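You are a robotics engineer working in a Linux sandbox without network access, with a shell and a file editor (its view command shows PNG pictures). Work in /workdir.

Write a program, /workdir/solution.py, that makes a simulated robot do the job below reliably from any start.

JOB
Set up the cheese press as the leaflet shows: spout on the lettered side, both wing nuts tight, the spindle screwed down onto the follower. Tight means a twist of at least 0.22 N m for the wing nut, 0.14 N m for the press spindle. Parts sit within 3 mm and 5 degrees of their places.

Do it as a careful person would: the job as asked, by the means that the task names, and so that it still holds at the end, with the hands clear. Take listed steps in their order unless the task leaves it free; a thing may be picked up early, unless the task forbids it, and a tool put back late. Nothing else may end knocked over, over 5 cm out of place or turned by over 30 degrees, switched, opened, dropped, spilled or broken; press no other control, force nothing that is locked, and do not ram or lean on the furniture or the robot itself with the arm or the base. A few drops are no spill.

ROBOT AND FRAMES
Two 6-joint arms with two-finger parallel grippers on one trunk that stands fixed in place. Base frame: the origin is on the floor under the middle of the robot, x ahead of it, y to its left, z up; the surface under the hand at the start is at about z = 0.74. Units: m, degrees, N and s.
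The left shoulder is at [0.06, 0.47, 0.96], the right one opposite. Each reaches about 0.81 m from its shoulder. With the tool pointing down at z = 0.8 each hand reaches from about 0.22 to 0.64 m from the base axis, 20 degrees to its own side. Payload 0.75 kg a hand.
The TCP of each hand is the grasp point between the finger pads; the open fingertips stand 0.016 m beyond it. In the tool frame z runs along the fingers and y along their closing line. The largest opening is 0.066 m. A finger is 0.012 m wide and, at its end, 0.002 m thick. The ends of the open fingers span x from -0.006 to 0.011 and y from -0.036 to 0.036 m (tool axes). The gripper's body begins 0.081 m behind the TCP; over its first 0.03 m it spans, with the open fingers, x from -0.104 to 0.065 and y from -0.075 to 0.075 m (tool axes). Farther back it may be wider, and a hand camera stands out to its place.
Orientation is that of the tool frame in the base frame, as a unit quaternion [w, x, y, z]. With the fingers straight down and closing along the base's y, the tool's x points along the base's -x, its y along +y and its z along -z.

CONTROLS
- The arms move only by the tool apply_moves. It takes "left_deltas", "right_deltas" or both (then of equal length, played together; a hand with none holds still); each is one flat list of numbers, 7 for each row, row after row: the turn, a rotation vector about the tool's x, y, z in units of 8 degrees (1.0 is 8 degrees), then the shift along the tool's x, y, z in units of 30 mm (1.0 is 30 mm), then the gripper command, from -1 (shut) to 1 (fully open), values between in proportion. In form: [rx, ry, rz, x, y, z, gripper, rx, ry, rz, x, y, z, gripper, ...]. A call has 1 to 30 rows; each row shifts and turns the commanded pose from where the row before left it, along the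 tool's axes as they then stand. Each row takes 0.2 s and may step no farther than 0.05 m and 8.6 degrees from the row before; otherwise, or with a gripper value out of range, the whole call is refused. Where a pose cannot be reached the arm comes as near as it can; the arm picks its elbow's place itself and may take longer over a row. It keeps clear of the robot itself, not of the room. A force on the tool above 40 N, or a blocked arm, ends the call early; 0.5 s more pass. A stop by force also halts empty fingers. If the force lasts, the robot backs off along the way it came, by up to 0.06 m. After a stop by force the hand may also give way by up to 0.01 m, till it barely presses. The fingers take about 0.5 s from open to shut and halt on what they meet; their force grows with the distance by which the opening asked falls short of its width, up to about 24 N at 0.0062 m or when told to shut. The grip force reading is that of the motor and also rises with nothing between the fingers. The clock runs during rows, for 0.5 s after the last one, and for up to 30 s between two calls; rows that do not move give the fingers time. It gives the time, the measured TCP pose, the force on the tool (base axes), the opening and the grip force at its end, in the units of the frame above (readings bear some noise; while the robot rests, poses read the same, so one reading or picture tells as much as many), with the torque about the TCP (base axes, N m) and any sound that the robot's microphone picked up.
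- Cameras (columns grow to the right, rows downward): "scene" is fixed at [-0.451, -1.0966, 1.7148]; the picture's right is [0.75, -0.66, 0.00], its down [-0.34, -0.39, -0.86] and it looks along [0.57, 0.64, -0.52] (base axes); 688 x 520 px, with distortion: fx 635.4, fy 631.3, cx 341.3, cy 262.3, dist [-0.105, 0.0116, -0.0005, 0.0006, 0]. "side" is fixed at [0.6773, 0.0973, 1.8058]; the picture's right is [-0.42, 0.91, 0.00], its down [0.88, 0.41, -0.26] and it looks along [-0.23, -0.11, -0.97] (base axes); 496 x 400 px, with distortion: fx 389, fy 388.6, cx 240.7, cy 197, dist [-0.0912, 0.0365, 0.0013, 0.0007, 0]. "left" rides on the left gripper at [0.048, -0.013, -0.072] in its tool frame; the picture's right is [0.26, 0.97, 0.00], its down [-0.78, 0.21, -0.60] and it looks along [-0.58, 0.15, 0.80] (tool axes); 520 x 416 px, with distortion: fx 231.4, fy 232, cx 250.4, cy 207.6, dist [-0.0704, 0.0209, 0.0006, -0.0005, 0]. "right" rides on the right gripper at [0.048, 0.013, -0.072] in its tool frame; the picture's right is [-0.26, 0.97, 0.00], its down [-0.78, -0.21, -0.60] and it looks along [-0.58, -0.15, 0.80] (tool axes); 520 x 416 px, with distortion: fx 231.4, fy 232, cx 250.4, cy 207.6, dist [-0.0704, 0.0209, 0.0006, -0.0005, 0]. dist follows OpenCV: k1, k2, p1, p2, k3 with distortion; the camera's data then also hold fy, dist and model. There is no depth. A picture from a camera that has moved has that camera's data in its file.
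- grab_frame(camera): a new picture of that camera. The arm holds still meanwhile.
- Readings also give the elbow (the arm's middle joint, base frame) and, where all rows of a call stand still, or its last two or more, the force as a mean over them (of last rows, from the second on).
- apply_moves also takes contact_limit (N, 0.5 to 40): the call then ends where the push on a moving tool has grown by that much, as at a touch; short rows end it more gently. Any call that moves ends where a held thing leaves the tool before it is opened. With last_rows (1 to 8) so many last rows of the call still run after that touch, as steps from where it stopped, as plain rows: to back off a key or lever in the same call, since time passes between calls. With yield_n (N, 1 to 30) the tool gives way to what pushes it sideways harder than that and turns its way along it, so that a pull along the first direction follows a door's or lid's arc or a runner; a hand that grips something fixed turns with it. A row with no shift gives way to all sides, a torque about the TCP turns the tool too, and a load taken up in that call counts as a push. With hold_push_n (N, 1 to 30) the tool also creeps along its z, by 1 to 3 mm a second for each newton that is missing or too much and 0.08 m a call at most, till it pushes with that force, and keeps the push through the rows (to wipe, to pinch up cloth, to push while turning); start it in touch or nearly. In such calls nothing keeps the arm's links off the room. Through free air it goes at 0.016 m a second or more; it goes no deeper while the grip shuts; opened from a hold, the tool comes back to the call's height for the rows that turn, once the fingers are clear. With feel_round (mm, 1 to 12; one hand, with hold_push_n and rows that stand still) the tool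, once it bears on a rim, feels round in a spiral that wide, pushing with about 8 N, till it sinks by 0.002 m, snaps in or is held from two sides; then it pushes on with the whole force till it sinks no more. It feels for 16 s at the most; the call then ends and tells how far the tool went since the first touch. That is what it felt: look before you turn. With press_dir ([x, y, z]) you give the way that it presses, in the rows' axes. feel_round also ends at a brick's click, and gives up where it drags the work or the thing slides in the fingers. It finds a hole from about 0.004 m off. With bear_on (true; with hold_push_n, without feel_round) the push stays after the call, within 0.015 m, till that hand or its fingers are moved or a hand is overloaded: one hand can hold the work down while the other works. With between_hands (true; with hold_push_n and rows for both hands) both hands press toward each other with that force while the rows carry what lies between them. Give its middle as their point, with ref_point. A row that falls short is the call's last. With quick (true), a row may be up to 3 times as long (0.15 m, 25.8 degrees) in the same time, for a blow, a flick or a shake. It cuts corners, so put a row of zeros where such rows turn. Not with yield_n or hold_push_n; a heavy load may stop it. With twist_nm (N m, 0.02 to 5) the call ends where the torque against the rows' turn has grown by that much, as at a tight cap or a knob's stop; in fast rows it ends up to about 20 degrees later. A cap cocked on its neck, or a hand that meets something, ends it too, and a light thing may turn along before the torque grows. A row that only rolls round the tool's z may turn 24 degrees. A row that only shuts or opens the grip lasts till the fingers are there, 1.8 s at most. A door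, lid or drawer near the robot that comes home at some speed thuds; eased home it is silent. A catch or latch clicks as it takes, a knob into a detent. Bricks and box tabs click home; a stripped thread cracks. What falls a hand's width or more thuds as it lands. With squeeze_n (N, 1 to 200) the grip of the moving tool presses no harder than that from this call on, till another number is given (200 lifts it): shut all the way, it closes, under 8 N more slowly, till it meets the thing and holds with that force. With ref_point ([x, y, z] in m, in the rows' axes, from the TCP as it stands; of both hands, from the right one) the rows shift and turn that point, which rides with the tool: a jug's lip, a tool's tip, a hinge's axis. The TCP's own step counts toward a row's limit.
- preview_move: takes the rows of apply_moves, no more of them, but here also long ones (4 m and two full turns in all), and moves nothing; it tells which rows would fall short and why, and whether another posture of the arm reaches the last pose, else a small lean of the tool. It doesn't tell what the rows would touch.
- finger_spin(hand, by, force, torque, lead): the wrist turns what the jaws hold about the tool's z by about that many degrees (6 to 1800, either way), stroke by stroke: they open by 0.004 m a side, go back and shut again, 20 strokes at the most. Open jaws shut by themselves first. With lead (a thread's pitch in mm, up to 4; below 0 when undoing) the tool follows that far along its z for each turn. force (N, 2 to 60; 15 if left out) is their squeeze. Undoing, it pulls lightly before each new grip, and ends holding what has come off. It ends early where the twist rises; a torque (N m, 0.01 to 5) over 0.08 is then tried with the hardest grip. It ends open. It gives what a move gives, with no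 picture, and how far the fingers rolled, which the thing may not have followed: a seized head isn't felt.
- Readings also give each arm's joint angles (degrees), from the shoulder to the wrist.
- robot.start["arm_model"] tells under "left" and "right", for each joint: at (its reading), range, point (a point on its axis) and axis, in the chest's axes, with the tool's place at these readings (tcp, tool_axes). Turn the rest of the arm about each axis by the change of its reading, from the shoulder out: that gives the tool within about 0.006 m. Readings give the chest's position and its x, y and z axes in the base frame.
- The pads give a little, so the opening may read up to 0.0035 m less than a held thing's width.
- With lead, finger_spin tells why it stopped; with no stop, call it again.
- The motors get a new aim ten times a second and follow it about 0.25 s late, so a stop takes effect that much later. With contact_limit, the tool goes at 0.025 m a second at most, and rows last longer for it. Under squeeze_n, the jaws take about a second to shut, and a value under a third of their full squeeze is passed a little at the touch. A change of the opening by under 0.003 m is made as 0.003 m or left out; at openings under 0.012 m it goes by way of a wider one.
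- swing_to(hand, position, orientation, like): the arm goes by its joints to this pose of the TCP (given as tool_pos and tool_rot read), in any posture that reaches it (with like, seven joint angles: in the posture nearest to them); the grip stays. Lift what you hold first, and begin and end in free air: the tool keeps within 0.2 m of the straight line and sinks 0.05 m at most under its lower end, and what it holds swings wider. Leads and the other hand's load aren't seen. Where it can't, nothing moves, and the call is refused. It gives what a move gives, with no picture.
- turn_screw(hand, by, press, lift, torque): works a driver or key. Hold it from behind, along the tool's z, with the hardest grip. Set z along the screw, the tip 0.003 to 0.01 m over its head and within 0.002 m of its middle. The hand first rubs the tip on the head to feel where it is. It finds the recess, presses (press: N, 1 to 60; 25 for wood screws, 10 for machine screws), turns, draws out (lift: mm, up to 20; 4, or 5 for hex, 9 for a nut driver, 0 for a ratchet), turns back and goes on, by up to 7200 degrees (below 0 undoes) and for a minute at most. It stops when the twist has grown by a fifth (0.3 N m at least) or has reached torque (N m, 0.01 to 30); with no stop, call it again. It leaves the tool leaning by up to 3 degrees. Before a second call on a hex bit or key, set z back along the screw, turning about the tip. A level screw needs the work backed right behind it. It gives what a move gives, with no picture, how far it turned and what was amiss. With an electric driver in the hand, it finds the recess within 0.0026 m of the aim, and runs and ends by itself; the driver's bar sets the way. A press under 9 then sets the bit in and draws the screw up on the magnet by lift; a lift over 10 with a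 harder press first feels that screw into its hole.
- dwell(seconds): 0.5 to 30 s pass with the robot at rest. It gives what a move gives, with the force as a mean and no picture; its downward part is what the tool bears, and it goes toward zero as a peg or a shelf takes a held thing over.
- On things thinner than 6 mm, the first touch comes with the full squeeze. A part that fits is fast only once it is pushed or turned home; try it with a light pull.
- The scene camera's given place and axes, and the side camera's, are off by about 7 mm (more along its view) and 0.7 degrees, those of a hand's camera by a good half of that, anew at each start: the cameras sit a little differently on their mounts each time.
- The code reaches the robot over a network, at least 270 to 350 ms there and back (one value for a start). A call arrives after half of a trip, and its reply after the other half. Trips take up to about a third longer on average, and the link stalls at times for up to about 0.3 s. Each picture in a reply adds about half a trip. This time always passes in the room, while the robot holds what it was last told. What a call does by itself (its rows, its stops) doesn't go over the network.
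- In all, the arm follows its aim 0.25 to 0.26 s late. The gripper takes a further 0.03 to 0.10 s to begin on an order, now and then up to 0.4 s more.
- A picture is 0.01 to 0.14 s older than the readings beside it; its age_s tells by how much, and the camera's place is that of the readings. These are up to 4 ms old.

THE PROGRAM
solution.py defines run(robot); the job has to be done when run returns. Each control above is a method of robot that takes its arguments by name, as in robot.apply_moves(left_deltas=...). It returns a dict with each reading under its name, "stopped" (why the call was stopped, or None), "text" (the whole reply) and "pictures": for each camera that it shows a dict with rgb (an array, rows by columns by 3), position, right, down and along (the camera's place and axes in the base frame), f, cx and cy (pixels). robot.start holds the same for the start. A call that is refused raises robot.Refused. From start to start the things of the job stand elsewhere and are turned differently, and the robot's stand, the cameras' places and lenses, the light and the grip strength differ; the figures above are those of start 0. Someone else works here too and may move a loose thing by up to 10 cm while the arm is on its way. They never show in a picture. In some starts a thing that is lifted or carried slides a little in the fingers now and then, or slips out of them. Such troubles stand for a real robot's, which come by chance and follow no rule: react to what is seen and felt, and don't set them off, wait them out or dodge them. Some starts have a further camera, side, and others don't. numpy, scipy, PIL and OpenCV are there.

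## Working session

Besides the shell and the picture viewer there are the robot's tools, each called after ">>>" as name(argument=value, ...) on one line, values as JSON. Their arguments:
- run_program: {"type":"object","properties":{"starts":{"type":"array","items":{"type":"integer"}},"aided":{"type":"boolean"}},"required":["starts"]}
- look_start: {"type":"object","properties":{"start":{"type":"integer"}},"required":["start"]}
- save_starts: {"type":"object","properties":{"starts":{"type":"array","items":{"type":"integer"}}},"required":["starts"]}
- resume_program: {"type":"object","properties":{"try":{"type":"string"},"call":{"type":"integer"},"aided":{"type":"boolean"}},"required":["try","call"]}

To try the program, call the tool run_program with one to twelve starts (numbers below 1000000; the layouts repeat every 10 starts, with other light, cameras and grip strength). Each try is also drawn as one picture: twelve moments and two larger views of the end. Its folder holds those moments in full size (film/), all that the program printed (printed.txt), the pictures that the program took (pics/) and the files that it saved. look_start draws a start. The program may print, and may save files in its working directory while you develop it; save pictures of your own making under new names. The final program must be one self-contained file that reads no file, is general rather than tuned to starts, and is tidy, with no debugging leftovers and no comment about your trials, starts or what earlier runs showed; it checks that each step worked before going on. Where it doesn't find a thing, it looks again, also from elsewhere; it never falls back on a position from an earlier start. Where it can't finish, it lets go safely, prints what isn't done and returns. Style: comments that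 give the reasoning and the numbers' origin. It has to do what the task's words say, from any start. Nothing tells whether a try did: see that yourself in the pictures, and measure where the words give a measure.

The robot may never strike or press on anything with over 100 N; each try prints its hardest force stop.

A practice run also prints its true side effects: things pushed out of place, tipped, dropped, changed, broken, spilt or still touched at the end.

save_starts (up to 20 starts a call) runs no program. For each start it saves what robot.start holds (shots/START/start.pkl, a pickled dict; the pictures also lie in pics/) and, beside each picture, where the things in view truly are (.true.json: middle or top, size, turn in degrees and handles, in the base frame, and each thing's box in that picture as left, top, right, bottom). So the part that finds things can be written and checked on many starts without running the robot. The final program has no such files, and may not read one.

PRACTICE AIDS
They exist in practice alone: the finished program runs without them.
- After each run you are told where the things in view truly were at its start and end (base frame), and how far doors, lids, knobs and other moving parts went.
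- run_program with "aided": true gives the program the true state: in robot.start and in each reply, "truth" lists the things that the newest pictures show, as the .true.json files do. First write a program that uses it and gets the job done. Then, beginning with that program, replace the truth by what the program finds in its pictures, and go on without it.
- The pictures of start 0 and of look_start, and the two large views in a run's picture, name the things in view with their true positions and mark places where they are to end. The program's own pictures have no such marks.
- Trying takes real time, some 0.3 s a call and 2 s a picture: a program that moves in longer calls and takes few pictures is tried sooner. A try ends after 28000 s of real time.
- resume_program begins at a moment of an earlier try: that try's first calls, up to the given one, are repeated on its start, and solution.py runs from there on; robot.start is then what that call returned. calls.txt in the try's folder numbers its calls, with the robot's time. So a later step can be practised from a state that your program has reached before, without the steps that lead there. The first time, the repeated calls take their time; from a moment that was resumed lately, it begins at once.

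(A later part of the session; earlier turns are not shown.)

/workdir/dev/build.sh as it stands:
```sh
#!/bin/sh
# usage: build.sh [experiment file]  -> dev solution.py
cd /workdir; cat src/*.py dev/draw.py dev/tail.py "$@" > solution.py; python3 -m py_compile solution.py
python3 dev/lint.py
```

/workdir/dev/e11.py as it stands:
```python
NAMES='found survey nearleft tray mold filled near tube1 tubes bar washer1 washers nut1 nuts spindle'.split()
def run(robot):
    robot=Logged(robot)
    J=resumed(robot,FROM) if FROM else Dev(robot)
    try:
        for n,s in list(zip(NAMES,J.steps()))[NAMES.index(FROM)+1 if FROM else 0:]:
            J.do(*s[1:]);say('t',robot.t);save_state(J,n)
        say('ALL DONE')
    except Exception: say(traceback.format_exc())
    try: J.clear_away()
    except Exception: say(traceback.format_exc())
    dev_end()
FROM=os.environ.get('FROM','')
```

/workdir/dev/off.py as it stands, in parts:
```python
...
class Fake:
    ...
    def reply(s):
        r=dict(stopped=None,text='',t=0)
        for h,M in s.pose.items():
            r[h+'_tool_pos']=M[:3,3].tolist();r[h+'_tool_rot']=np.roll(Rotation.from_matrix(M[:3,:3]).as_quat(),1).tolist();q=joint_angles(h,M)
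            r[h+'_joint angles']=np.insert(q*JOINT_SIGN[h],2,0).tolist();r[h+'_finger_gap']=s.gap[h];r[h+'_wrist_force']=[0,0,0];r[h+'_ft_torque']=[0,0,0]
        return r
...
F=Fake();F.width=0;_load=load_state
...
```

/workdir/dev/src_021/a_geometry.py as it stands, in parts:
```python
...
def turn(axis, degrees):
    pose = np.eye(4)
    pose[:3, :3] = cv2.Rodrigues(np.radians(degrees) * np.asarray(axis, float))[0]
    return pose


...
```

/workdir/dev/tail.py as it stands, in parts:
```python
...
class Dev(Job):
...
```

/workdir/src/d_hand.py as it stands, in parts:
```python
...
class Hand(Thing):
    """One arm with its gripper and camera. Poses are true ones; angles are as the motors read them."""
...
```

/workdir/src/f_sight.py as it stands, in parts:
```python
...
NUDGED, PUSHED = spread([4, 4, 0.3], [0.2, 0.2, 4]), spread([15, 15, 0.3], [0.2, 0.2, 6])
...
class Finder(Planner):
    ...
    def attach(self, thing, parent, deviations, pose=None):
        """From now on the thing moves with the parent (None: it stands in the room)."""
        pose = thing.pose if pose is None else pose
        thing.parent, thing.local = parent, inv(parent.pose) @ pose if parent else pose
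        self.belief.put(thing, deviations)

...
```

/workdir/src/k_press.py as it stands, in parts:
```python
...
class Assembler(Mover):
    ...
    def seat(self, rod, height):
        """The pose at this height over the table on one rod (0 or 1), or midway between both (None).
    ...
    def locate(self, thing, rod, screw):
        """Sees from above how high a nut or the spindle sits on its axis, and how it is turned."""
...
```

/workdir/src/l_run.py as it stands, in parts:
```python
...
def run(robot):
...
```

```bash
cd /workdir; sh dev/build.sh dev/e11.py; time FROM=near STATE=/workdir/runs/021_start37/near.state python3 dev/off.py 3000
```

```text
3
[124]   press [-0.   0.  29.2] 0 [0 0 0] 0.033
[125]   press [-0.   0.  23.4] 0 [0 0 0] 0.033
[126]   press [-0.   0.  17.6] 0 [0 0 0] 0.033
[127]   press [-0.   0.  11.8] 0 [0 0 0] 0.033
[128]   press [-0.   0.   6.1] 0 [0 0 0] 0.033
[129]   press [-0.   0.   0.3] 0 [0 0 0] 0.033
[129]   at crossbar 161.3 [0 0 0] 0.033 -
[129] pressed [  0.1  -0.1 -44.2] [0. 0. 0.]
[133]   at crossbar 161.3 [0 0 0] 0.066 -
[138]   press [-0.   0.  -3.4] 0 [0 0 0] 0.033
[139]   press [-0.  0. -6.] 0 [0 0 0] 0.033
[142]   at crossbar 159.0 [0 0 0] 0.066 -
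[142] seated crossbar [-0.  0. -0.] [0. 0. 0.] -
[142] t 0
[142] CHECKPOINT bar call 142
[144] TAKE washer right lean 0 [28.0199 38.9356 87.6193  2.2509 53.9172 22.7709]
[150] took 0.025 [-0. -0. -0.] [-0. -0.  0.]
[153]   at washer 217.6 [0 0 0] 0.025 -
[154]   at washer 207.6 [0 0 0] 0.025 -
[154] peck [-0. -0. -0.] [-0.  0. -0.]
[155]   press [-0. -0. 19.] 0 [0 0 0] 0.025
[156]   press [-0.   0.  11.5] 0 [0 0 0] 0.025
[157]   press [0. 0. 4.] 0 [0 0 0] 0.025
[158]   press [ 0.  0. -1.] 0 [0 0 0] 0.025
[158]   at washer 180.1 [0 0 0] 0.025 -
[158] pressed [  0.1  -0.  -25.5] [-0.  0. -0.]
[162]   at washer 180.1 [0 0 0] 0.066 -
[162] seated washer [0. 0. 1.] [   0.3   -0.2 -120. ] -
[162] t 0
[162] CHECKPOINT washer1 call 162
[163] TAKE washer right lean 0 [34.8408 45.1831 75.242   2.2588 60.0514 37.0689]
[169] took 0.025 [-0. -0. -0.] [ 0.  0. -0.]
[174]   at washer 217.4 [0 0 0] 0.025 -
[175]   at washer 207.4 [0 0 0] 0.025 -
[175] peck [-0. -0. -0.] [-0.  0.  0.]
[176]   press [-0.  -0.  22.1] 0 [0 0 0] 0.025
[177]   press [-0.   0.  17.7] 0 [0 0 0] 0.025
[178]   press [-0.   0.  13.3] 0 [0 0 0] 0.025
[179]   press [-0.   0.   8.9] 0 [0 0 0] 0.025
[180]   press [-0.   0.   4.6] 0 [0 0 0] 0.025
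[181]   press [-0.   0.   0.2] 0 [0 0 0] 0.025
[181]   at washer 181.1 [0 0 0] 0.025 -
[181] pressed [  0.1  -0.  -24.3] [-0.  0.  0.]
[185]   at washer 181.1 [0 0 0] 0.066 -
[190]   press [-0.  -0.  -2.2] 0 [0 0 0] 0.025
[191]   press [-0.  0. -6.] 0 [0 0 0] 0.025
[194]   at washer 179.0 [0 0 0] 0.066 -
[194] seated washer [-0.   0.   0.1] [   0.2   -0.1 -105. ] -
[194] t 0
[194] CHECKPOINT washers call 194
[196] TAKE nut right lean 15 [ 18.7628  36.153  100.0127   6.9627  58.8408  11.261 ]
[202] took 0.044 [-0.   0.2 -0. ] [-1.3 -0.  -0.3]
[206]   at nut 217.6 [0 0 0] 0.044 -
[207]   at nut 207.6 [0 0 0] 0.044 -
[207] peck [ 0. -0. -0.] [ 0.  0. -0.]
[208]   press [ 0.  -0.   5.9] 0 [0 0 0] 0.044
[209]   press [ 0.  -0.  -0.8] 0 [0 0 0] 0.044
[209]   at nut 194.3 [0 0 0] 0.044 -
[209] pressed [  0.   -0.  -11.3] [ 0.  0. -0.]
[216] Traceback (most recent call last):
  File "solution.py", line 2251, in run
  File "solution.py", line 2145, in do
  File "solution.py", line 2112, in insist
  File "solution.py", line 2056, in screw_on
  File "solution.py", line 2019, in locate
  File "solution.py", line 2015, in quality
AttributeError: 'V' object has no attribute 'fit'. Did you mean: 'fits'?

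[217] end 59 s real 59 cpu

real	0m59.739s
user	0m59.204s
sys	0m0.170s
```

```bash
cd /workdir; python3 - <<'E'
s=open('dev/off.py').read()
s=s.replace("run(F);","""def locate(s,thing,rod,screw):
    F.width=screw.turns[0].width;F.n=0;s.attach(thing,s.base,NUDGED,s.seat(rod,screw.seat)@turn(Z,30))
Dev.locate=locate
_stroke=Hand.stroke
def stroke(s,*a):
    F.n+=1;r=_stroke(s,*a);return 'twist' if F.n>2 else r
Hand.stroke=stroke
run(F);""").replace("_ft_torque']=[0,0,0]","_ft_torque']=[0,0,.5*(getattr(s,'n',0)>2)]")
open('dev/off.py','w').write(s)
E
(FROM=near STATE=/workdir/runs/021_start37/near.state python3 dev/off.py 100000 | grep -v "press \[" | cut -c1-150 | tail -60)
```

```text
[158]   at washer 180.1 [0 0 0] 0.025 -
[158] pressed [  0.1  -0.  -25.5] [-0.  0. -0.]
[162]   at washer 180.1 [0 0 0] 0.066 -
[162] seated washer [0. 0. 1.] [   0.3   -0.2 -120. ] -
[162] t 0
[162] CHECKPOINT washer1 call 162
[163] TAKE washer right lean 0 [34.8408 45.1831 75.242   2.2588 60.0514 37.0689]
[169] took 0.025 [-0. -0. -0.] [ 0.  0. -0.]
[174]   at washer 217.4 [0 0 0] 0.025 -
[175]   at washer 207.4 [0 0 0] 0.025 -
[175] peck [-0. -0. -0.] [-0.  0.  0.]
[181]   at washer 181.1 [0 0 0] 0.025 -
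[181] pressed [  0.1  -0.  -24.3] [-0.  0.  0.]
[185]   at washer 181.1 [0 0 0] 0.066 -
[194]   at washer 179.0 [0 0 0] 0.066 -
[194] seated washer [-0.   0.   0.1] [   0.2   -0.1 -105. ] -
[194] t 0
[194] CHECKPOINT washers call 194
[196] TAKE nut right lean 15 [ 18.7628  36.153  100.0127   6.9627  58.8408  11.261 ]
[202] took 0.044 [-0.   0.2 -0. ] [-1.3 -0.  -0.3]
[206]   at nut 217.6 [0 0 0] 0.044 -
[207]   at nut 207.6 [0 0 0] 0.044 -
[207] peck [ 0. -0. -0.] [ 0.  0. -0.]
[209]   at nut 194.3 [0 0 0] 0.044 -
[209] pressed [  0.   -0.  -11.3] [ 0.  0. -0.]
[220] stroke 70.0 [0 0 0] [0. 0. 0.] 0.016 [ -1.2   0.8 202.2 -
[221] stroke 70.0 [0 0 0] [0. 0. 0.] 0.016 [ -1.2   0.8 202.2 -
[222] stroke 70.0 [0 0 0] [0.  0.  0.5] 0.016 [ -1.2   0.8 202.2 -
[223] step 74.0 [0 0 0] [0.  0.  0.5] 0.016
[227] t 0
[227] CHECKPOINT nut1 call 227
[227] TAKE nut right lean 5 [  6.1767  51.0879  67.8921   5.8092  57.5206 139.9547]
[233] took 0.044 [-0.   0.7 -0. ] [-4.3  0.  -0.4]
[237]   at nut 217.4 [0 0 0] 0.044 -
[238]   at nut 207.4 [0 0 0] 0.044 -
[238] peck [-0.  0. -0.] [ 0. -0.  0.]
[241]   at nut 193.9 [0 0 0] 0.044 -
[241] pressed [  0.   -0.  -11.5] [ 0. -0.  0.]
[252] stroke 70.0 [0 0 0] [0. 0. 0.] 0.016 [ -1.    0.9 202.2 -
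[253] stroke 70.0 [0 0 0] [0. 0. 0.] 0.016 [ -1.    0.9 202.2 -
[254] stroke 70.0 [0 0 0] [0.  0.  0.5] 0.016 [ -1.    0.9 202.2 -
[255] step 74.0 [0 0 0] [0.  0.  0.5] 0.016
[259] t 0
[259] CHECKPOINT nuts call 259
[259] TAKE spindle right lean 5 [   4.3014   37.6524   93.2608    8.6404   50.6204 -105.9404]
[265] took 0.04 [ 0. -0. -0.] [ 0.1 -0.  -0. ]
[269]   at spindle 191.0 [0 0 0] 0.04 -
[270]   at spindle 181.0 [0 0 0] 0.04 -
[270] peck [ 0. -0. -0.] [-0. -0. -0.]
[275]   at spindle 154.0 [0 0 0] 0.04 -
[275] pressed [  0.1  -0.  -25. ] [-0. -0. -0.]
[285] stroke 70.0 [0 0 0] [0. 0. 0.] 0.0405 [ -0.9   0.7 215.2 -
[286] stroke 70.0 [0 0 0] [0. 0. 0.] 0.0405 [ -0.9   0.7 215.2 -
[287] stroke 70.0 [0 0 0] [0.  0.  0.5] 0.0405 [ -0.9   0.7 215.2 -
[288] step 74.0 [0 0 0] [0.  0.  0.5] 0.0405
[292] t 0
[292] CHECKPOINT spindle call 292
[292] ALL DONE
[293] end 67 s real 68 cpu
```

```bash
cd /workdir; time (FROM=survey STATE=/workdir/runs/021_start37/survey.state python3 dev/off.py 100000 | grep -v "press \[" | cut -c1-150 | head -70)
```

```text
[0] TAKE crossbar right lean 0 [ 60.925   47.823   73.8731   2.1764  58.6539 -77.6419]
[6] took 0.033 [ 0.  0. -0.] [-0.  0.  0.]
[10] down [ 0.  0. -2.] [ 0.  0. -0.] [0 0 0] -
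[13] found 0 [ 0.48  -0.56   0.738] -
[13] plan [(0, array([0.45 , 0.037])), (0, array([ 0.382, -0.012])), (0, array([0.351, 0.008])), (1, array([ 0.348, -0.032]))]
[20] drag [-0. -0.  0.] [-0. -0. -0.] corr [0. 0. 0.] [0. 0. 0.] creep 0.3 0.006 [0 0 0]
[21] drag [-0. -0.  0.] [-0.  0. -0.] corr [0. 0. 0.] [0. 0. 0.] creep 0.3 0.006 [0 0 0]
[22] drag [-0. -0.  0.] [-0.  0. -0.] corr [0. 0. 0.] [0. 0. 0.] creep 0.3 0.006 [0 0 0]
[23] drag [-0. -0.  0.] [-0.  0. -0.] corr [0. 0. 0.] [0. 0. 0.] creep 0.3 0.006 [0 0 0]
[24] drag [-0. -0.  0.] [-0.  0. -0.] corr [0. 0. 0.] [0. 0. 0.] creep 0.3 0.006 [0 0 0]
[25] drag [-0. -0. -0.] [-0.  0. -0.] corr [0. 0. 0.] [0. 0. 0.] creep 0.3 0.006 [0 0 0]
[28] plan [(0, array([0.388, 0.02 ])), (1, array([ 0.356, -0.004])), (0, array([ 0.348, -0.025]))]
[34] drag [ 0. -0.  0.] [-0. -0.  0.] corr [0. 0. 0.] [0. 0. 0.] creep 0.5 0.006 [0 0 0]
[35] drag [ 0. -0.  0.] [-0.  0.  0.] corr [0. 0. 0.] [0. 0. 0.] creep 0.9 0.006 [0 0 0]
[36] drag [-0. -0.  0.] [-0.  0.  0.] corr [0. 0. 0.] [0. 0. 0.] creep 1.1 0.006 [0 0 0]
[37] drag [-0.  0. -0.] [-0.  0. -0.] corr [0. 0. 0.] [0. 0. 0.] creep 1.1 0.006 [0 0 0]
[40] plan [(1, array([ 0.358, -0.005])), (0, array([ 0.349, -0.025]))]
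[48] drag [-0. -0. -0.] [ 0.  0. -0.] corr [0. 0. 0.] [0. 0. 0.] creep 0.6 0.006 [0 0 0]
[49] drag [-0. -0. -0.] [ 0.  0. -0.] corr [0. 0. 0.] [0. 0. 0.] creep 1.1 0.006 [0 0 0]
[50] drag [-0.  0. -0.] [ 0. -0.  0.] corr [0. 0. 0.] [0. 0. 0.] creep 1.1 0.006 [0 0 0]
[53] plan [(0, array([ 0.349, -0.026]))]
[60] drag [-0. -0. -0.] [-0.  0.  0.] corr [0. 0. 0.] [0. 0. 0.] creep 0.6 0.006 [0 0 0]
[61] drag [-0. -0. -0.] [-0.  0.  0.] corr [0. 0. 0.] [0. 0. 0.] creep 1.1 0.006 [0 0 0]
[62] drag [-0. -0.  0.] [-0.  0.  0.] corr [0. 0. 0.] [0. 0. 0.] creep 1.1 0.006 [0 0 0]
[65] plan []
[65] t 0
[65] CHECKPOINT nearleft call 65
[67] TAKE tray left lean 0 [-20.1099  43.2274  82.9674   0.548   53.7555  48.5973]
[73] took 0.002 [ 0. -0. -0.] [-0.  0.  0.]
[76]   at tray 60.0 [0 0 0] 0.002 -
[77]   at tray 50.0 [0 0 0] 0.002 -
[77] peck [-0. -0. -0.] [-0.  0.  0.]
[78]   at tray 33.0 [0 0 0] 0.002 -
[78] peck [ 0. -0. -2.] [-0.  0.  0.]
[82]   at tray 33.0 [0 0 0] 0.066 -
[82] seated tray [ 0. -0. -2.] [-0.  0.  0.] -
[82] t 0
[82] CHECKPOINT tray call 82
[83] TAKE mold left lean 16 [  2.3755  28.6629  98.3908 -19.3783  55.2051 102.3401]
[89] took 0.002 [ 0.  0. -0.] [ 0. -0. -0.]
[93]   at mold 67.5 [0 0 0] 0.002 -
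[94]   at mold 57.5 [0 0 0] 0.002 -
[94] peck [-0. -0. -0.] [-0.  0.  0.]
[95]   at mold 36.5 [0 0 0] 0.002 -
[95] peck [-0. -0. -2.] [-0.  0.  0.]
[99]   at mold 36.5 [0 0 0] 0.066 -
[99] seated mold [ 0. -0. -2.] [  -0.   -0. -150.] -
[99] t 0
[99] CHECKPOINT mold call 99
[101] TAKE follower left lean 32 [-10.9262  47.6449  76.9429 -37.8848  39.0586  72.9163]
[107] took 0.035 [ 0.  0. -0.] [-0. -0.  0.]
[111]   at follower 135.5 [0 0 0] 0.035 -
[112]   at follower 125.5 [0 0 0] 0.035 -
[112] peck [-0. -0. -0.] [-0.  0. -0.]
[113]   at follower 95.0 [0 0 0] 0.035 -
[113] peck [-0. -0. -2.] [ 0.  0. -0.]
[117]   at follower 95.0 [0 0 0] 0.066 -
[117] seated follower [-0. -0. -2.] [ 0.  0. 75.] -
[117] t 0
[117] CHECKPOINT filled call 117
[117] t 0
[117] CHECKPOINT near call 117
[119] TAKE tube right lean 4 [ 21.9619  54.177   52.9437   5.0264  70.2711 -43.2768]
[126] took 0.0185 [-0.  0. -0.] [-0.  0.  0.]
[130]   at tube 217.5 [0 0 0] 0.0185 -
[131]   at tube 207.5 [0 0 0] 0.0185 -
[131] peck [-0.1  0.  -0. ] [0. 0. 0.]
[144]   at tube 96.3 [0 0 0] 0.0185 -
[144] pressed [  -0.     0.  -109.2] [ 0.  0. -0.]
[148]   at tube 96.2 [0 0 0] 0.066 -
real	1m43.686s
user	1m45.981s
sys	0m1.945s
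```

```bash
cd /workdir; sh dev/build.sh dev/e11.py
```

```text
(no output)
```

>>> run_program(starts=[40,41,42,43,44,45,46,47,48,49], aided=true)

```text
start 40: the program ran to its end; ended at 865 s after 423 calls; force stops 1, the hardest at 40 N; side effects: none; picture: runs/022_start40/film.png
truly, at the start (base frame, m): cheese press base middle [0.55, 0.002, 0.843], turned -94.0 degrees; whey tray middle [0.504, 0.221, 0.75], turned -88.0 degrees; cheese mold middle [0.46, 0.389, 0.782], turned 69.0 degrees; wooden follower middle [0.605, 0.375, 0.762], turned -88.0 degrees; crossbar middle [0.355, 0.015, 0.75], turned 49.0 degrees; pillar tube middle [0.585, -0.22, 0.812], turned -90.0 degrees; press washer middle [0.473, -0.22, 0.762], turned -90.0 degrees; pillar tube middle [0.585, -0.29, 0.812], turned -90.0 degrees; press washer middle [0.473, -0.29, 0.762], turned -90.0 degrees; wing nut middle [0.663, -0.318, 0.749], turned -20.0 degrees; wing nut middle [0.4, -0.378, 0.749], turned 153.0 degrees; press spindle middle [0.639, -0.195, 0.772], turned -65.0 degrees
truly, at the end (base frame, m): cheese press base middle [0.355, -0.044, 0.843], turned -36.0 degrees; whey tray middle [0.341, -0.062, 0.785], turned -36.0 degrees; cheese mold middle [0.356, -0.043, 0.821], turned 109.0 degrees; wooden follower middle [0.356, -0.042, 0.859], turned 121.0 degrees; crossbar middle [0.527, -0.542, 0.75], turned 0.0 degrees; pillar tube middle [0.584, -0.221, 0.812], turned -90.0 degrees; press washer middle [0.472, -0.22, 0.762], turned -90.0 degrees; pillar tube middle [0.277, 0.01, 0.967], turned -76.0 degrees; press washer middle [0.472, -0.29, 0.762], turned -90.0 degrees; wing nut middle [0.663, -0.318, 0.749], turned -20.0 degrees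; wing nut middle [0.4, -0.378, 0.749], turned 153.0 degrees; press spindle middle [0.667, -0.203, 0.754], turned -44.0 degrees; press parts board middle [0.529, -0.301, 0.762], turned -90.0 degrees

start 41: the program ran to its end; ended at 2196 s after 1131 calls; force stops 0; side effects: none; picture: runs/022_start41/film.png
truly, at the start (base frame, m): cheese press base middle [0.53, -0.023, 0.843], turned 154.0 degrees; whey tray middle [0.571, 0.201, 0.75], turned -88.0 degrees; cheese mold middle [0.315, 0.216, 0.782], turned 128.0 degrees; wooden follower middle [0.619, 0.355, 0.762], turned 91.0 degrees; crossbar middle [0.3, -0.079, 0.75], turned 102.0 degrees; pillar tube middle [0.601, -0.25, 0.812], turned -94.0 degrees; press washer middle [0.49, -0.242, 0.762], turned -94.0 degrees; pillar tube middle [0.597, -0.319, 0.812], turned -94.0 degrees; press washer middle [0.485, -0.312, 0.762], turned -94.0 degrees; wing nut middle [0.605, -0.435, 0.759], turned -11.0 degrees; wing nut middle [0.403, -0.24, 0.749], turned -109.0 degrees; press spindle middle [0.4, -0.396, 0.762], turned -95.0 degrees; press parts board middle [0.541, -0.326, 0.762], turned -94.0 degrees
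truly, at the end (base frame, m): cheese press base middle [0.338, -0.047, 0.843], turned 148.0 degrees; whey tray middle [0.348, -0.028, 0.785], turned 148.0 degrees; cheese mold middle [0.338, -0.045, 0.821], turned -132.0 degrees; wooden follower middle [0.338, -0.045, 0.859], turned 26.0 degrees; crossbar middle [0.338, -0.046, 0.91], turned -32.0 degrees; pillar tube middle [0.258, 0.003, 0.837], turned -42.0 degrees; press washer middle [0.258, 0.003, 0.922], turned -25.0 degrees; pillar tube middle [0.419, -0.098, 0.837], turned -106.0 degrees; press washer middle [0.419, -0.097, 0.921], turned -74.0 degrees; wing nut middle [0.258, 0.003, 0.936], turned -42.0 degrees; wing nut middle [0.419, -0.098, 0.935], turned 176.0 degrees; press spindle middle [0.4, -0.396, 0.762], turned -95.0 degrees; press parts board middle [0.54, -0.326, 0.762], turned -94.0 degrees

start 42: the program ran to its end; ended at 2322 s after 1034 calls; force stops 0; side effects: none; picture: runs/022_start42/film.png
truly, at the start (base frame, m): cheese press base middle [0.539, -0.033, 0.843], turned -90.0 degrees; whey tray middle [0.357, 0.192, 0.75], turned -101.0 degrees; cheese mold middle [0.44, 0.388, 0.782], turned -68.0 degrees; wooden follower middle [0.671, 0.31, 0.762], turned 50.0 degrees; crossbar middle [0.37, -0.021, 0.75], turned -86.0 degrees; pillar tube middle [0.567, -0.215, 0.812], turned -93.0 degrees; press washer middle [0.456, -0.209, 0.762], turned -93.0 degrees; pillar tube middle [0.564, -0.285, 0.812], turned -93.0 degrees; press washer middle [0.452, -0.279, 0.762], turned -93.0 degrees; wing nut middle [0.367, -0.292, 0.749], turned 97.0 degrees; wing nut middle [0.544, -0.472, 0.749], turned -160.0 degrees; press spindle middle [0.684, -0.16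, 0.762], turned -162.0 degrees; press parts board middle [0.508, -0.292, 0.762], turned -93.0 degrees
truly, at the end (base frame, m): cheese press base middle [0.34, -0.025, 0.843], turned 139.0 degrees; whey tray middle [0.354, -0.008, 0.785], turned 138.0 degrees; cheese mold middle [0.34, -0.022, 0.821], turned -28.0 degrees; wooden follower middle [0.341, -0.022, 0.859], turned -79.0 degrees; crossbar middle [0.34, -0.025, 0.91], turned 139.0 degrees; pillar tube middle [0.268, 0.037, 0.837], turned -39.0 degrees; press washer middle [0.268, 0.038, 0.922], turned -56.0 degrees; pillar tube middle [0.411, -0.088, 0.837], turned -114.0 degrees; press washer middle [0.412, -0.087, 0.921], turned -153.0 degrees; wing nut middle [0.411, -0.088, 0.935], turned 172.0 degrees; wing nut middle [0.268, 0.037, 0.936], turned 0.0 degrees; press spindle middle [0.684, -0.16, 0.762], turned -162.0 degrees; press parts board middle [0.504, -0.294, 0.762], turned -93.0 degrees

start 43: the program ran to its end; ended at 1844 s after 865 calls; force stops 0; side effects: none; picture: runs/022_start43/film.png
truly, at the start (base frame, m): cheese press base middle [0.537, -0.013, 0.843], turned -91.0 degrees; whey tray middle [0.379, 0.225, 0.75], turned -178.0 degrees; cheese mold middle [0.481, 0.414, 0.782], turned -151.0 degrees; wooden follower middle [0.711, 0.35, 0.762], turned 80.0 degrees; crossbar middle [0.308, -0.192, 0.75], turned 124.0 degrees; pillar tube middle [0.585, -0.231, 0.812], turned -89.0 degrees; press washer middle [0.473, -0.234, 0.762], turned -89.0 degrees; pillar tube middle [0.587, -0.301, 0.812], turned -89.0 degrees; press washer middle [0.475, -0.304, 0.762], turned -89.0 degrees; wing nut middle [0.456, -0.191, 0.749], turned -19.0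 degrees; wing nut middle [0.663, -0.248, 0.749], turned 0.0 degrees; press spindle middle [0.609, -0.426, 0.754], turned -115.0 degrees
truly, at the end (base frame, m): cheese press base middle [0.35, -0.045, 0.843], turned -35.0 degrees; whey tray middle [0.337, -0.064, 0.785], turned -35.0 degrees; cheese mold middle [0.349, -0.046, 0.821], turned 80.0 degrees; wooden follower middle [0.35, -0.045, 0.859], turned -24.0 degrees; crossbar middle [0.483, -0.583, 0.757], turned -6.0 degrees; pillar tube middle [0.428, -0.098, 0.837], turned -78.0 degrees; press washer middle [0.473, -0.234, 0.762], turned -89.0 degrees; pillar tube middle [0.272, 0.009, 0.837], turned -67.0 degrees; press washer middle [0.475, -0.304, 0.762], turned -89.0 degrees; wing nut middle [0.456, -0.191, 0.749], turned -19.0 degrees; wing nut middle [0.663, -0.248, 0.749], turned 0.0 degrees; press spindle middle [0.609, -0.427, 0.754], turned -115.0 degrees; press parts board middle [0.532, -0.313, 0.762], turned -89.0 degrees

start 44: the program ran to its end; ended at 1482 s after 751 calls; force stops 0; side effects: none; picture: runs/022_start44/film.png
truly, at the start (base frame, m): cheese press base middle [0.558, -0.011, 0.843], turned 79.0 degrees; whey tray middle [0.572, 0.209, 0.75], turned 90.0 degrees; cheese mold middle [0.396, 0.352, 0.782], turned -52.0 degrees; wooden follower middle [0.676, 0.401, 0.762], turned 146.0 degrees; crossbar middle [0.315, 0.024, 0.75], turned 124.0 degrees; pillar tube middle [0.585, -0.22, 0.812], turned -90.0 degrees; press washer middle [0.473, -0.22, 0.762], turned -90.0 degrees; pillar tube middle [0.585, -0.29, 0.812], turned -90.0 degrees; press washer middle [0.473, -0.29, 0.762], turned -90.0 degrees; wing nut middle [0.388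, -0.262, 0.749], turned 80.0 degrees; wing nut middle [0.609, -0.448, 0.749], turned 102.0 degrees; press spindle middle [0.673, -0.207, 0.762], turned 64.0 degrees; press parts board middle [0.53, -0.3, 0.762], turned -90.0 degrees
truly, at the end (base frame, m): cheese press base middle [0.344, -0.051, 0.843], turned 140.0 degrees; whey tray middle [0.357, -0.036, 0.785], turned 141.0 degrees; cheese mold middle [0.345, -0.051, 0.821], turned 7.0 degrees; wooden follower middle [0.346, -0.051, 0.859], turned 8.0 degrees; crossbar middle [0.345, -0.051, 0.91], turned -40.0 degrees; pillar tube middle [0.271, 0.009, 0.837], turned -43.0 degrees; press washer middle [0.313, 0.056, 0.777], turned 73.0 degrees; pillar tube middle [0.418, -0.112, 0.837], turned -92.0 degrees; press washer middle [0.418, -0.113, 0.922], turned -38.0 degrees; wing nut middle [0.388, -0.262, 0.749], turned 80.0 degrees; wing nut middle [0.609, -0.448, 0.749], turned 102.0 degrees; press spindle middle [0.673, -0.207, 0.762], turned 64.0 degrees; press parts board middle [0.53, -0.301, 0.762], turned -90.0 degrees

start 45: the program ran to its end; ended at 2392 s after 1191 calls; force stops 1, the hardest at 40 N; side effects: none; picture: runs/022_start45/film.png
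truly, at the start (base frame, m): cheese press base middle [0.571, 0.032, 0.843], turned -179.0 degrees; whey tray middle [0.389, 0.267, 0.75], turned -28.0 degrees; cheese mold middle [0.466, 0.469, 0.782], turned -2.0 degrees; wooden follower middle [0.614, 0.251, 0.762], turned 161.0 degrees; crossbar middle [0.372, 0.027, 0.75], turned -104.0 degrees; pillar tube middle [0.558, -0.228, 0.812], turned -101.0 degrees; press washer middle [0.447, -0.207, 0.762], turned -101.0 degrees; pillar tube middle [0.545, -0.297, 0.812], turned -101.0 degrees; press washer middle [0.435, -0.276, 0.762], turned -101.0 degrees; wing nut middle [0.409, -0.154, 0.749], turned -141.0 degrees; wing nut middle [0.645, -0.203, 0.749], turned 94.0 degrees; press spindle middle [0.455, -0.352, 0.772], turned 107.0 degrees; press parts board middle [0.489, -0.297, 0.762], turned -101.0 degrees
truly, at the end (base frame, m): cheese press base middle [0.284, -0.109, 0.843], turned 89.0 degrees; whey tray middle [0.307, -0.109, 0.785], turned 89.0 degrees; cheese mold middle [0.283, -0.108, 0.821], turned -166.0 degrees; wooden follower middle [0.284, -0.106, 0.859], turned 111.0 degrees; crossbar middle [0.285, -0.108, 0.909], turned 89.0 degrees; pillar tube middle [0.286, -0.013, 0.837], turned -84.0 degrees; press washer middle [0.287, -0.014, 0.921], turned 52.0 degrees; pillar tube middle [0.283, -0.204, 0.837], turned -173.0 degrees; press washer middle [0.283, -0.203, 0.921], turned -151.0 degrees; wing nut middle [0.283, -0.204, 0.935], turned -148.0 degrees; wing nut middle [0.286, -0.014, 0.935], turned -150.0 degrees; press spindle middle [0.447, -0.354, 0.77], turned -163.0 degrees; press parts board middle [0.49, -0.297, 0.762], turned -101.0 degrees

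start 46: the program ran to its end; ended at 2297 s after 1067 calls; force stops 1, the hardest at 40 N; side effects: none; picture: runs/022_start46/film.png
truly, at the start (base frame, m): cheese press base middle [0.547, 0.009, 0.843], turned -90.0 degrees; whey tray middle [0.5, 0.284, 0.75], turned -93.0 degrees; cheese mold middle [0.458, 0.433, 0.782], turned 146.0 degrees; wooden follower middle [0.743, 0.368, 0.762], turned -85.0 degrees; crossbar middle [0.379, 0.051, 0.75], turned -106.0 degrees; pillar tube middle [0.524, -0.21, 0.812], turned -94.0 degrees; press washer middle [0.412, -0.203, 0.762], turned -94.0 degrees; pillar tube middle [0.52, -0.279, 0.812], turned -94.0 degrees; press washer middle [0.408, -0.272, 0.762], turned -94.0 degrees; wing nut middle [0.356, -0.416, 0.749], turned 89.0 degrees; wing nut middle [0.621, -0.389, 0.749], turned 61.0 degrees; press spindle middle [0.316, -0.319, 0.754], turned 147.0 degrees; press parts board middle [0.464, -0.286, 0.762], turned -94.0 degrees
truly, at the end (base frame, m): cheese press base middle [0.32, -0.072, 0.843], turned -2.0 degrees; whey tray middle [0.319, -0.092, 0.785], turned -3.0 degrees; cheese mold middle [0.32, -0.068, 0.821], turned 53.0 degrees; wooden follower middle [0.321, -0.066, 0.859], turned -155.0 degrees; crossbar middle [0.321, -0.073, 0.909], turned -2.0 degrees; pillar tube middle [0.415, -0.076, 0.837], turned -66.0 degrees; press washer middle [0.416, -0.075, 0.921], turned -35.0 degrees; pillar tube middle [0.226, -0.069, 0.837], turned 140.0 degrees; press washer middle [0.226, -0.069, 0.921], turned -76.0 degrees; wing nut middle [0.226, -0.069, 0.935], turned -152.0 degrees; wing nut middle [0.415, -0.076, 0.935], turned 136.0 degrees; press spindle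 middle [0.321, -0.073, 0.919], turned -101.0 degrees; press parts board middle [0.462, -0.286, 0.762], turned -93.0 degrees

start 47: the program ran to its end; ended at 2027 s after 914 calls; force stops 1, the hardest at 40 N; side effects: none; picture: runs/022_start47/film.png
truly, at the start (base frame, m): cheese press base middle [0.538, 0.017, 0.843], turned -84.0 degrees; whey tray middle [0.442, 0.289, 0.75], turned -100.0 degrees; cheese mold middle [0.449, 0.437, 0.782], turned 172.0 degrees; wooden follower middle [0.614, 0.288, 0.762], turned -39.0 degrees; crossbar middle [0.306, -0.015, 0.75], turned 138.0 degrees; pillar tube middle [0.585, -0.17, 0.812], turned -90.0 degrees; press washer middle [0.473, -0.17, 0.762], turned -90.0 degrees; pillar tube middle [0.585, -0.24, 0.812], turned -90.0 degrees; press washer middle [0.473, -0.24, 0.762], turned -90.0 degrees; wing nut middle [0.599, -0.393, 0.749], turned 134.0 degrees; wing nut middle [0.404, -0.328, 0.749], turned 95.0 degrees; press spindle middle [0.503, -0.388, 0.762], turned 106.0 degrees; press parts board middle [0.53, -0.25, 0.762], turned -90.0 degrees
truly, at the end (base frame, m): cheese press base middle [0.343, -0.029, 0.843], turned -35.0 degrees; whey tray middle [0.33, -0.046, 0.785], turned -35.0 degrees; cheese mold middle [0.344, -0.026, 0.821], turned -149.0 degrees; wooden follower middle [0.345, -0.025, 0.859], turned -180.0 degrees; crossbar middle [0.343, -0.028, 0.909], turned -35.0 degrees; pillar tube middle [0.42, -0.083, 0.837], turned -53.0 degrees; press washer middle [0.421, -0.082, 0.921], turned -110.0 degrees; pillar tube middle [0.265, 0.026, 0.837], turned -90.0 degrees; press washer middle [0.265, 0.027, 0.921], turned -28.0 degrees; wing nut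 middle [0.42, -0.083, 0.935], turned -169.0 degrees; wing nut middle [0.265, 0.026, 0.935], turned 103.0 degrees; press spindle middle [0.343, -0.028, 0.92], turned -135.0 degrees; press parts board middle [0.528, -0.25, 0.762], turned -90.0 degrees

start 48: the program ran to its end; ended at 427 s after 174 calls; force stops 0; side effects: none; picture: runs/022_start48/film.png
truly, at the start (base frame, m): cheese press base middle [0.538, -0.023, 0.843], turned -133.0 degrees; whey tray middle [0.285, 0.144, 0.75], turned 84.0 degrees; cheese mold middle [0.385, 0.406, 0.782], turned -129.0 degrees; wooden follower middle [0.587, 0.329, 0.762], turned -27.0 degrees; crossbar middle [0.347, -0.095, 0.75], turned 88.0 degrees; pillar tube middle [0.598, -0.216, 0.812], turned -89.0 degrees; press washer middle [0.486, -0.218, 0.762], turned -89.0 degrees; pillar tube middle [0.599, -0.286, 0.812], turned -89.0 degrees; press washer middle [0.487, -0.288, 0.762], turned -89.0 degrees; wing nut middle [0.488, -0.465, 0.749], turned -62.0 degrees; wing nut middle [0.48, -0.399, 0.759], turned -164.0 degrees; press spindle middle [0.653, -0.303, 0.762], turned 142.0 degrees; press parts board middle [0.545, -0.297, 0.762], turned -89.0 degrees
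truly, at the end (base frame, m): cheese press base middle [0.3, -0.098, 0.843], turned -91.0 degrees; whey tray middle [0.285, 0.144, 0.75], turned 84.0 degrees; cheese mold middle [0.385, 0.406, 0.782], turned -129.0 degrees; wooden follower middle [0.587, 0.329, 0.762], turned -27.0 degrees; crossbar middle [0.483, -0.6, 0.75], turned 0.0 degrees; pillar tube middle [0.598, -0.216, 0.812], turned -89.0 degrees; press washer middle [0.486, -0.218, 0.762], turned -89.0 degrees; pillar tube middle [0.599, -0.286, 0.812], turned -89.0 degrees; press washer middle [0.487, -0.288, 0.762], turned -89.0 degrees; wing nut middle [0.488, -0.465, 0.749], turned -62.0 degrees; wing nut middle [0.48, -0.399, 0.759], turned -164.0 degrees; press spindle middle [0.653, -0.303, 0.762], turned 142.0 degrees; press parts board middle [0.545, -0.297, 0.762], turned -89.0 degrees

start 49: the program ran to its end; ended at 362 s after 146 calls; force stops 0; side effects: none; picture: runs/022_start49/film.png
truly, at the start (base frame, m): cheese press base middle [0.563, -0.025, 0.843], turned -99.0 degrees; whey tray middle [0.442, 0.201, 0.75], turned -95.0 degrees; cheese mold middle [0.466, 0.391, 0.782], turned -44.0 degrees; wooden follower middle [0.603, 0.363, 0.762], turned 76.0 degrees; crossbar middle [0.328, -0.036, 0.75], turned -73.0 degrees; pillar tube middle [0.603, -0.209, 0.812], turned -88.0 degrees; press washer middle [0.491, -0.213, 0.762], turned -88.0 degrees; pillar tube middle [0.605, -0.279, 0.812], turned -88.0 degrees; press washer middle [0.494, -0.283, 0.762], turned -88.0 degrees; wing nut middle [0.488, -0.451, 0.749], turned 88.0 degrees; wing nut middle [0.574, -0.416, 0.748], turned 30.0 degrees; press spindle middle [0.694, -0.274, 0.754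], turned 0.0 degrees; press parts board middle [0.551, -0.291, 0.762], turned -88.0 degrees
truly, at the end (base frame, m): cheese press base middle [0.563, -0.025, 0.843], turned -99.0 degrees; whey tray middle [0.442, 0.201, 0.75], turned -95.0 degrees; cheese mold middle [0.466, 0.391, 0.782], turned -44.0 degrees; wooden follower middle [0.603, 0.363, 0.762], turned 76.0 degrees; crossbar middle [0.283, 0.022, 0.75], turned -90.0 degrees; pillar tube middle [0.603, -0.209, 0.812], turned -88.0 degrees; press washer middle [0.491, -0.213, 0.762], turned -88.0 degrees; pillar tube middle [0.605, -0.279, 0.812], turned -88.0 degrees; press washer middle [0.494, -0.283, 0.762], turned -88.0 degrees; wing nut middle [0.488, -0.451, 0.749], turned 88.0 degrees; wing nut middle [0.574, -0.416, 0.748], turned 30.0 degrees; press spindle middle [0.694, -0.274, 0.754], turned 0.0 degrees; press parts board middle [0.551, -0.291, 0.762], turned -88.0 degrees
```

```bash
cd /workdir; for s in 40 41 42 43 44 45 46 47 48 49; do echo "== $s"; grep -E "TROUBLE|CHECKPOINT|STOPPED|Error|Trouble|ALL DONE|^\[[0-9]+\] end" runs/022_start$s/dev.txt | sed 's/CHECKPOINT \([a-z0-9]*\) call.*/\1/' | cut -c1-130 | awk '{ if (NF==2) printf "%s%s ", $1,$2; else printf "\n%s\n", $0}' | grep -v '^$' | grep -v "twist" ; done
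```

```text
== 40
[30]found [38]survey [143]nearleft [185]tray [222]mold [264]filled [264]near 
[315] STOPPED apply_moves stopped in row 3 (right hand): the force on the tool passed its limit at 40 N (the readings are from aft
[341] TROUBLE the tube sits 131.0 mm off
[360] TROUBLE the tube sits 130.9 mm off
[383] TROUBLE the tube sits 130.5 mm off
[401] TROUBLE the tube sits 130.4 mm off
[420] TROUBLE the tube sits 129.8 mm off
    raise Trouble(f'the {thing.name} sits {1000 * norm(miss[:3]):.1f} mm off')
<run_path>.Trouble: the tube sits 129.8 mm off
[423] end 1186 s real 149 cpu
== 41
[30]found [39]survey [145]nearleft [181]tray [252]mold [292]filled [292]near [365]tube1 [433]tubes [498]bar 
[760] TROUBLE the washer does not go into its place
[904]washer1 [944]washers 
[1000] STOPPED apply_moves stopped in row 26 (right hand): the torque grew by the amount asked; the commanded pose is now the meas
[1016]nut1 
[1081] TROUBLE the fingers closed to 2.9 mm on the nut
[1096] STOPPED apply_moves stopped in row 15 (right hand): the torque grew by the amount asked; the commanded pose is now the meas
[1096] TROUBLE the fingers closed to 2.9 mm on the nut
[1109] STOPPED apply_moves stopped in row 6 (right hand): the torque grew by the amount asked; the commanded pose is now the measu
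[1109] TROUBLE the fingers closed to 2.9 mm on the nut
[1124] STOPPED apply_moves stopped in row 4 (right hand): the torque grew by the amount asked; the commanded pose is now the measu
[1124] TROUBLE the fingers closed to 3.1 mm on the nut
[1130] TROUBLE the nut is not on its thread
    raise Trouble(f'the {thing.name} is not on its thread')
<run_path>.Trouble: the nut is not on its thread
[1131] end 3201 s real 359 cpu
== 42
[30]found [38]survey 
[93] TROUBLE no free way for the right hand
[199]nearleft [238]tray [282]mold [332]filled [332]near [405]tube1 [478]tubes [517]bar [557]washer1 [679]washers 
[811] STOPPED apply_moves stopped in row 26 (right hand): the torque grew by the amount asked; the commanded pose is now the measu
[825]nut1 
[889] TROUBLE the fingers closed to 3.1 mm on the nut
[903] STOPPED apply_moves stopped in row 14 (right hand): the torque grew by the amount asked; the commanded pose is now the measu
[903] TROUBLE the fingers closed to 0.0 mm on the nut
[909] TROUBLE the nut is not on its thread
[968] TROUBLE the nut is nowhere to be seen
[1033] TROUBLE the nut is nowhere to be seen
    raise Trouble(f'the {thing.name} is nowhere to be seen')
<run_path>.Trouble: the nut is nowhere to be seen
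[1034] end 2995 s real 367 cpu
== 43
[30]found [41]survey [268]nearleft [327]tray [369]mold [413]filled [413]near [539]tube1 [611]tubes 
[624] STOPPED apply_moves stopped in row 4 (right hand): the held thing left the tool; the commanded pose is now the measured one
[624] TROUBLE the crossbar slipped out of the fingers
[686] TROUBLE the crossbar is nowhere to be seen
[746] TROUBLE the crossbar is nowhere to be seen
[804] TROUBLE the crossbar is nowhere to be seen
[864] TROUBLE the crossbar is nowhere to be seen
    raise Trouble(f'the {thing.name} is nowhere to be seen')
<run_path>.Trouble: the crossbar is nowhere to be seen
[865] end 2140 s real 270 cpu
== 44
[30]found [36]survey [144]nearleft [193]tray [253]mold [298]filled [298]near [390]tube1 [484]tubes [542]bar [576]washer1 
[741] STOPPED apply_moves stopped in row 11 (right hand): the held thing left the tool; the commanded pose is now the measured one
[741] TROUBLE the washer slipped out of the fingers
[750] TROUBLE no grasp for the washer
[750] TROUBLE no grasp for the washer
[750] TROUBLE no grasp for the washer
[750] TROUBLE no grasp for the washer
    raise Trouble(f'no grasp for the {thing.name}')
<run_path>.Trouble: no grasp for the washer
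[751] end 2151 s real 284 cpu
== 45
[30]found [35]survey [192]nearleft [238]tray [282]mold 
[287] TROUBLE the follower is not where it was
[335]filled [335]near [425]tube1 [523]tubes [688]bar [733]washer1 [770]washers 
[773] TROUBLE no grasp for the nut
[871] TROUBLE the right hand does not reach [ 0.287 -0.207  0.962]
[999] STOPPED apply_moves stopped in row 25 (right hand): the torque grew by the amount asked; the commanded pose is now the measu
[1013]nut1 
[1045] STOPPED apply_moves stopped in row 6 (right hand): the held thing left the tool; the commanded pose is now the measured one
[1045] TROUBLE the nut slipped out of the fingers
[1120] STOPPED apply_moves stopped in row 11 (right hand): the force on the tool passed its limit at 40 N (the readings are from a
[1120] TROUBLE the fingers closed to 23.5 mm on the nut
[1141] TROUBLE the fingers closed to 24.7 mm on the nut
[1159] STOPPED apply_moves stopped in row 25 (right hand): the torque grew by the amount asked; the commanded pose is now the meas
[1173] TROUBLE the nut is stuck 4 mm too high
[1185] STOPPED apply_moves stopped in row 7 (right hand): the torque grew by the amount asked; the commanded pose is now the measu
[1185] TROUBLE the fingers closed to 23.8 mm on the nut
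    raise Trouble(f'the fingers closed to {hand.gap * 1000:.1f} mm on the {thing.name}')
<run_path>.Trouble: the fingers closed to 23.8 mm on the nut
[1191] end 3333 s real 427 cpu
== 46
[30]found [38]survey [159]nearleft [201]tray 
[204] TROUBLE the mold is not where it was
[286]mold [326]filled [364]near 
[446] STOPPED apply_moves stopped in row 3 (right hand): the force on the tool passed its limit at 40 N (the readings are from aft
[451] TROUBLE the tube sits 20.6 mm off
[470]tube1 
[547] TROUBLE the tube sits 19.7 mm off
[567]tubes [625]bar [665]washer1 [709]washers 
[835] STOPPED apply_moves stopped in row 25 (right hand): the torque grew by the amount asked; the commanded pose is now the measu
[847]nut1 
[980] STOPPED apply_moves stopped in row 15 (right hand): the torque grew by the amount asked; the commanded pose is now the measu
[995]nuts 
[1058] STOPPED apply_moves stopped in row 22 (right hand): the torque grew by the amount asked; the commanded pose is now the meas
[1066]spindle 
[1066] ALL DONE
[1067] end 3228 s real 388 cpu
== 47
[30]found [39]survey [164]nearleft [213]tray [250]mold [293]filled [293]near 
[367] TROUBLE the tube sits 55.8 mm off
[390] TROUBLE the tube sits 52.0 mm off
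[416]tube1 [510]tubes 
[564] STOPPED apply_moves stopped in row 3 (right hand): the force on the tool passed its limit at 40 N (the readings are from aft
[569] TROUBLE the crossbar sits 20.7 mm off
[582]bar [615]washer1 [652]washers 
[744] STOPPED apply_moves stopped in row 19 (right hand): the torque grew by the amount asked; the commanded pose is now the measu
[756]nut1 
[832] STOPPED apply_moves stopped in row 24 (right hand): the torque grew by the amount asked; the commanded pose is now the measu
[847]nuts 
[906] STOPPED apply_moves stopped in row 21 (right hand): the torque grew by the amount asked; the commanded pose is now the measu
[913]spindle 
[913] ALL DONE
[914] end 2759 s real 308 cpu
== 48
[30]found [39]survey 
[43] TROUBLE the crossbar is not where it was
[173]nearleft 
[173] TROUBLE no grasp for the tray
[173] TROUBLE no grasp for the tray
[173] TROUBLE no grasp for the tray
[173] TROUBLE no grasp for the tray
[173] TROUBLE no grasp for the tray
    raise Trouble(f'no grasp for the {thing.name}')
<run_path>.Trouble: no grasp for the tray
[174] end 705 s real 116 cpu
== 49
[30]found [41]survey 
[64] TROUBLE no grasp for the crossbar
[84] TROUBLE no grasp for the crossbar
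[103] TROUBLE no grasp for the crossbar
[124] TROUBLE no grasp for the crossbar
[144] TROUBLE no grasp for the crossbar
    raise Trouble('no grasp for the crossbar')
<run_path>.Trouble: no grasp for the crossbar
[146] end 610 s real 90 cpu
```

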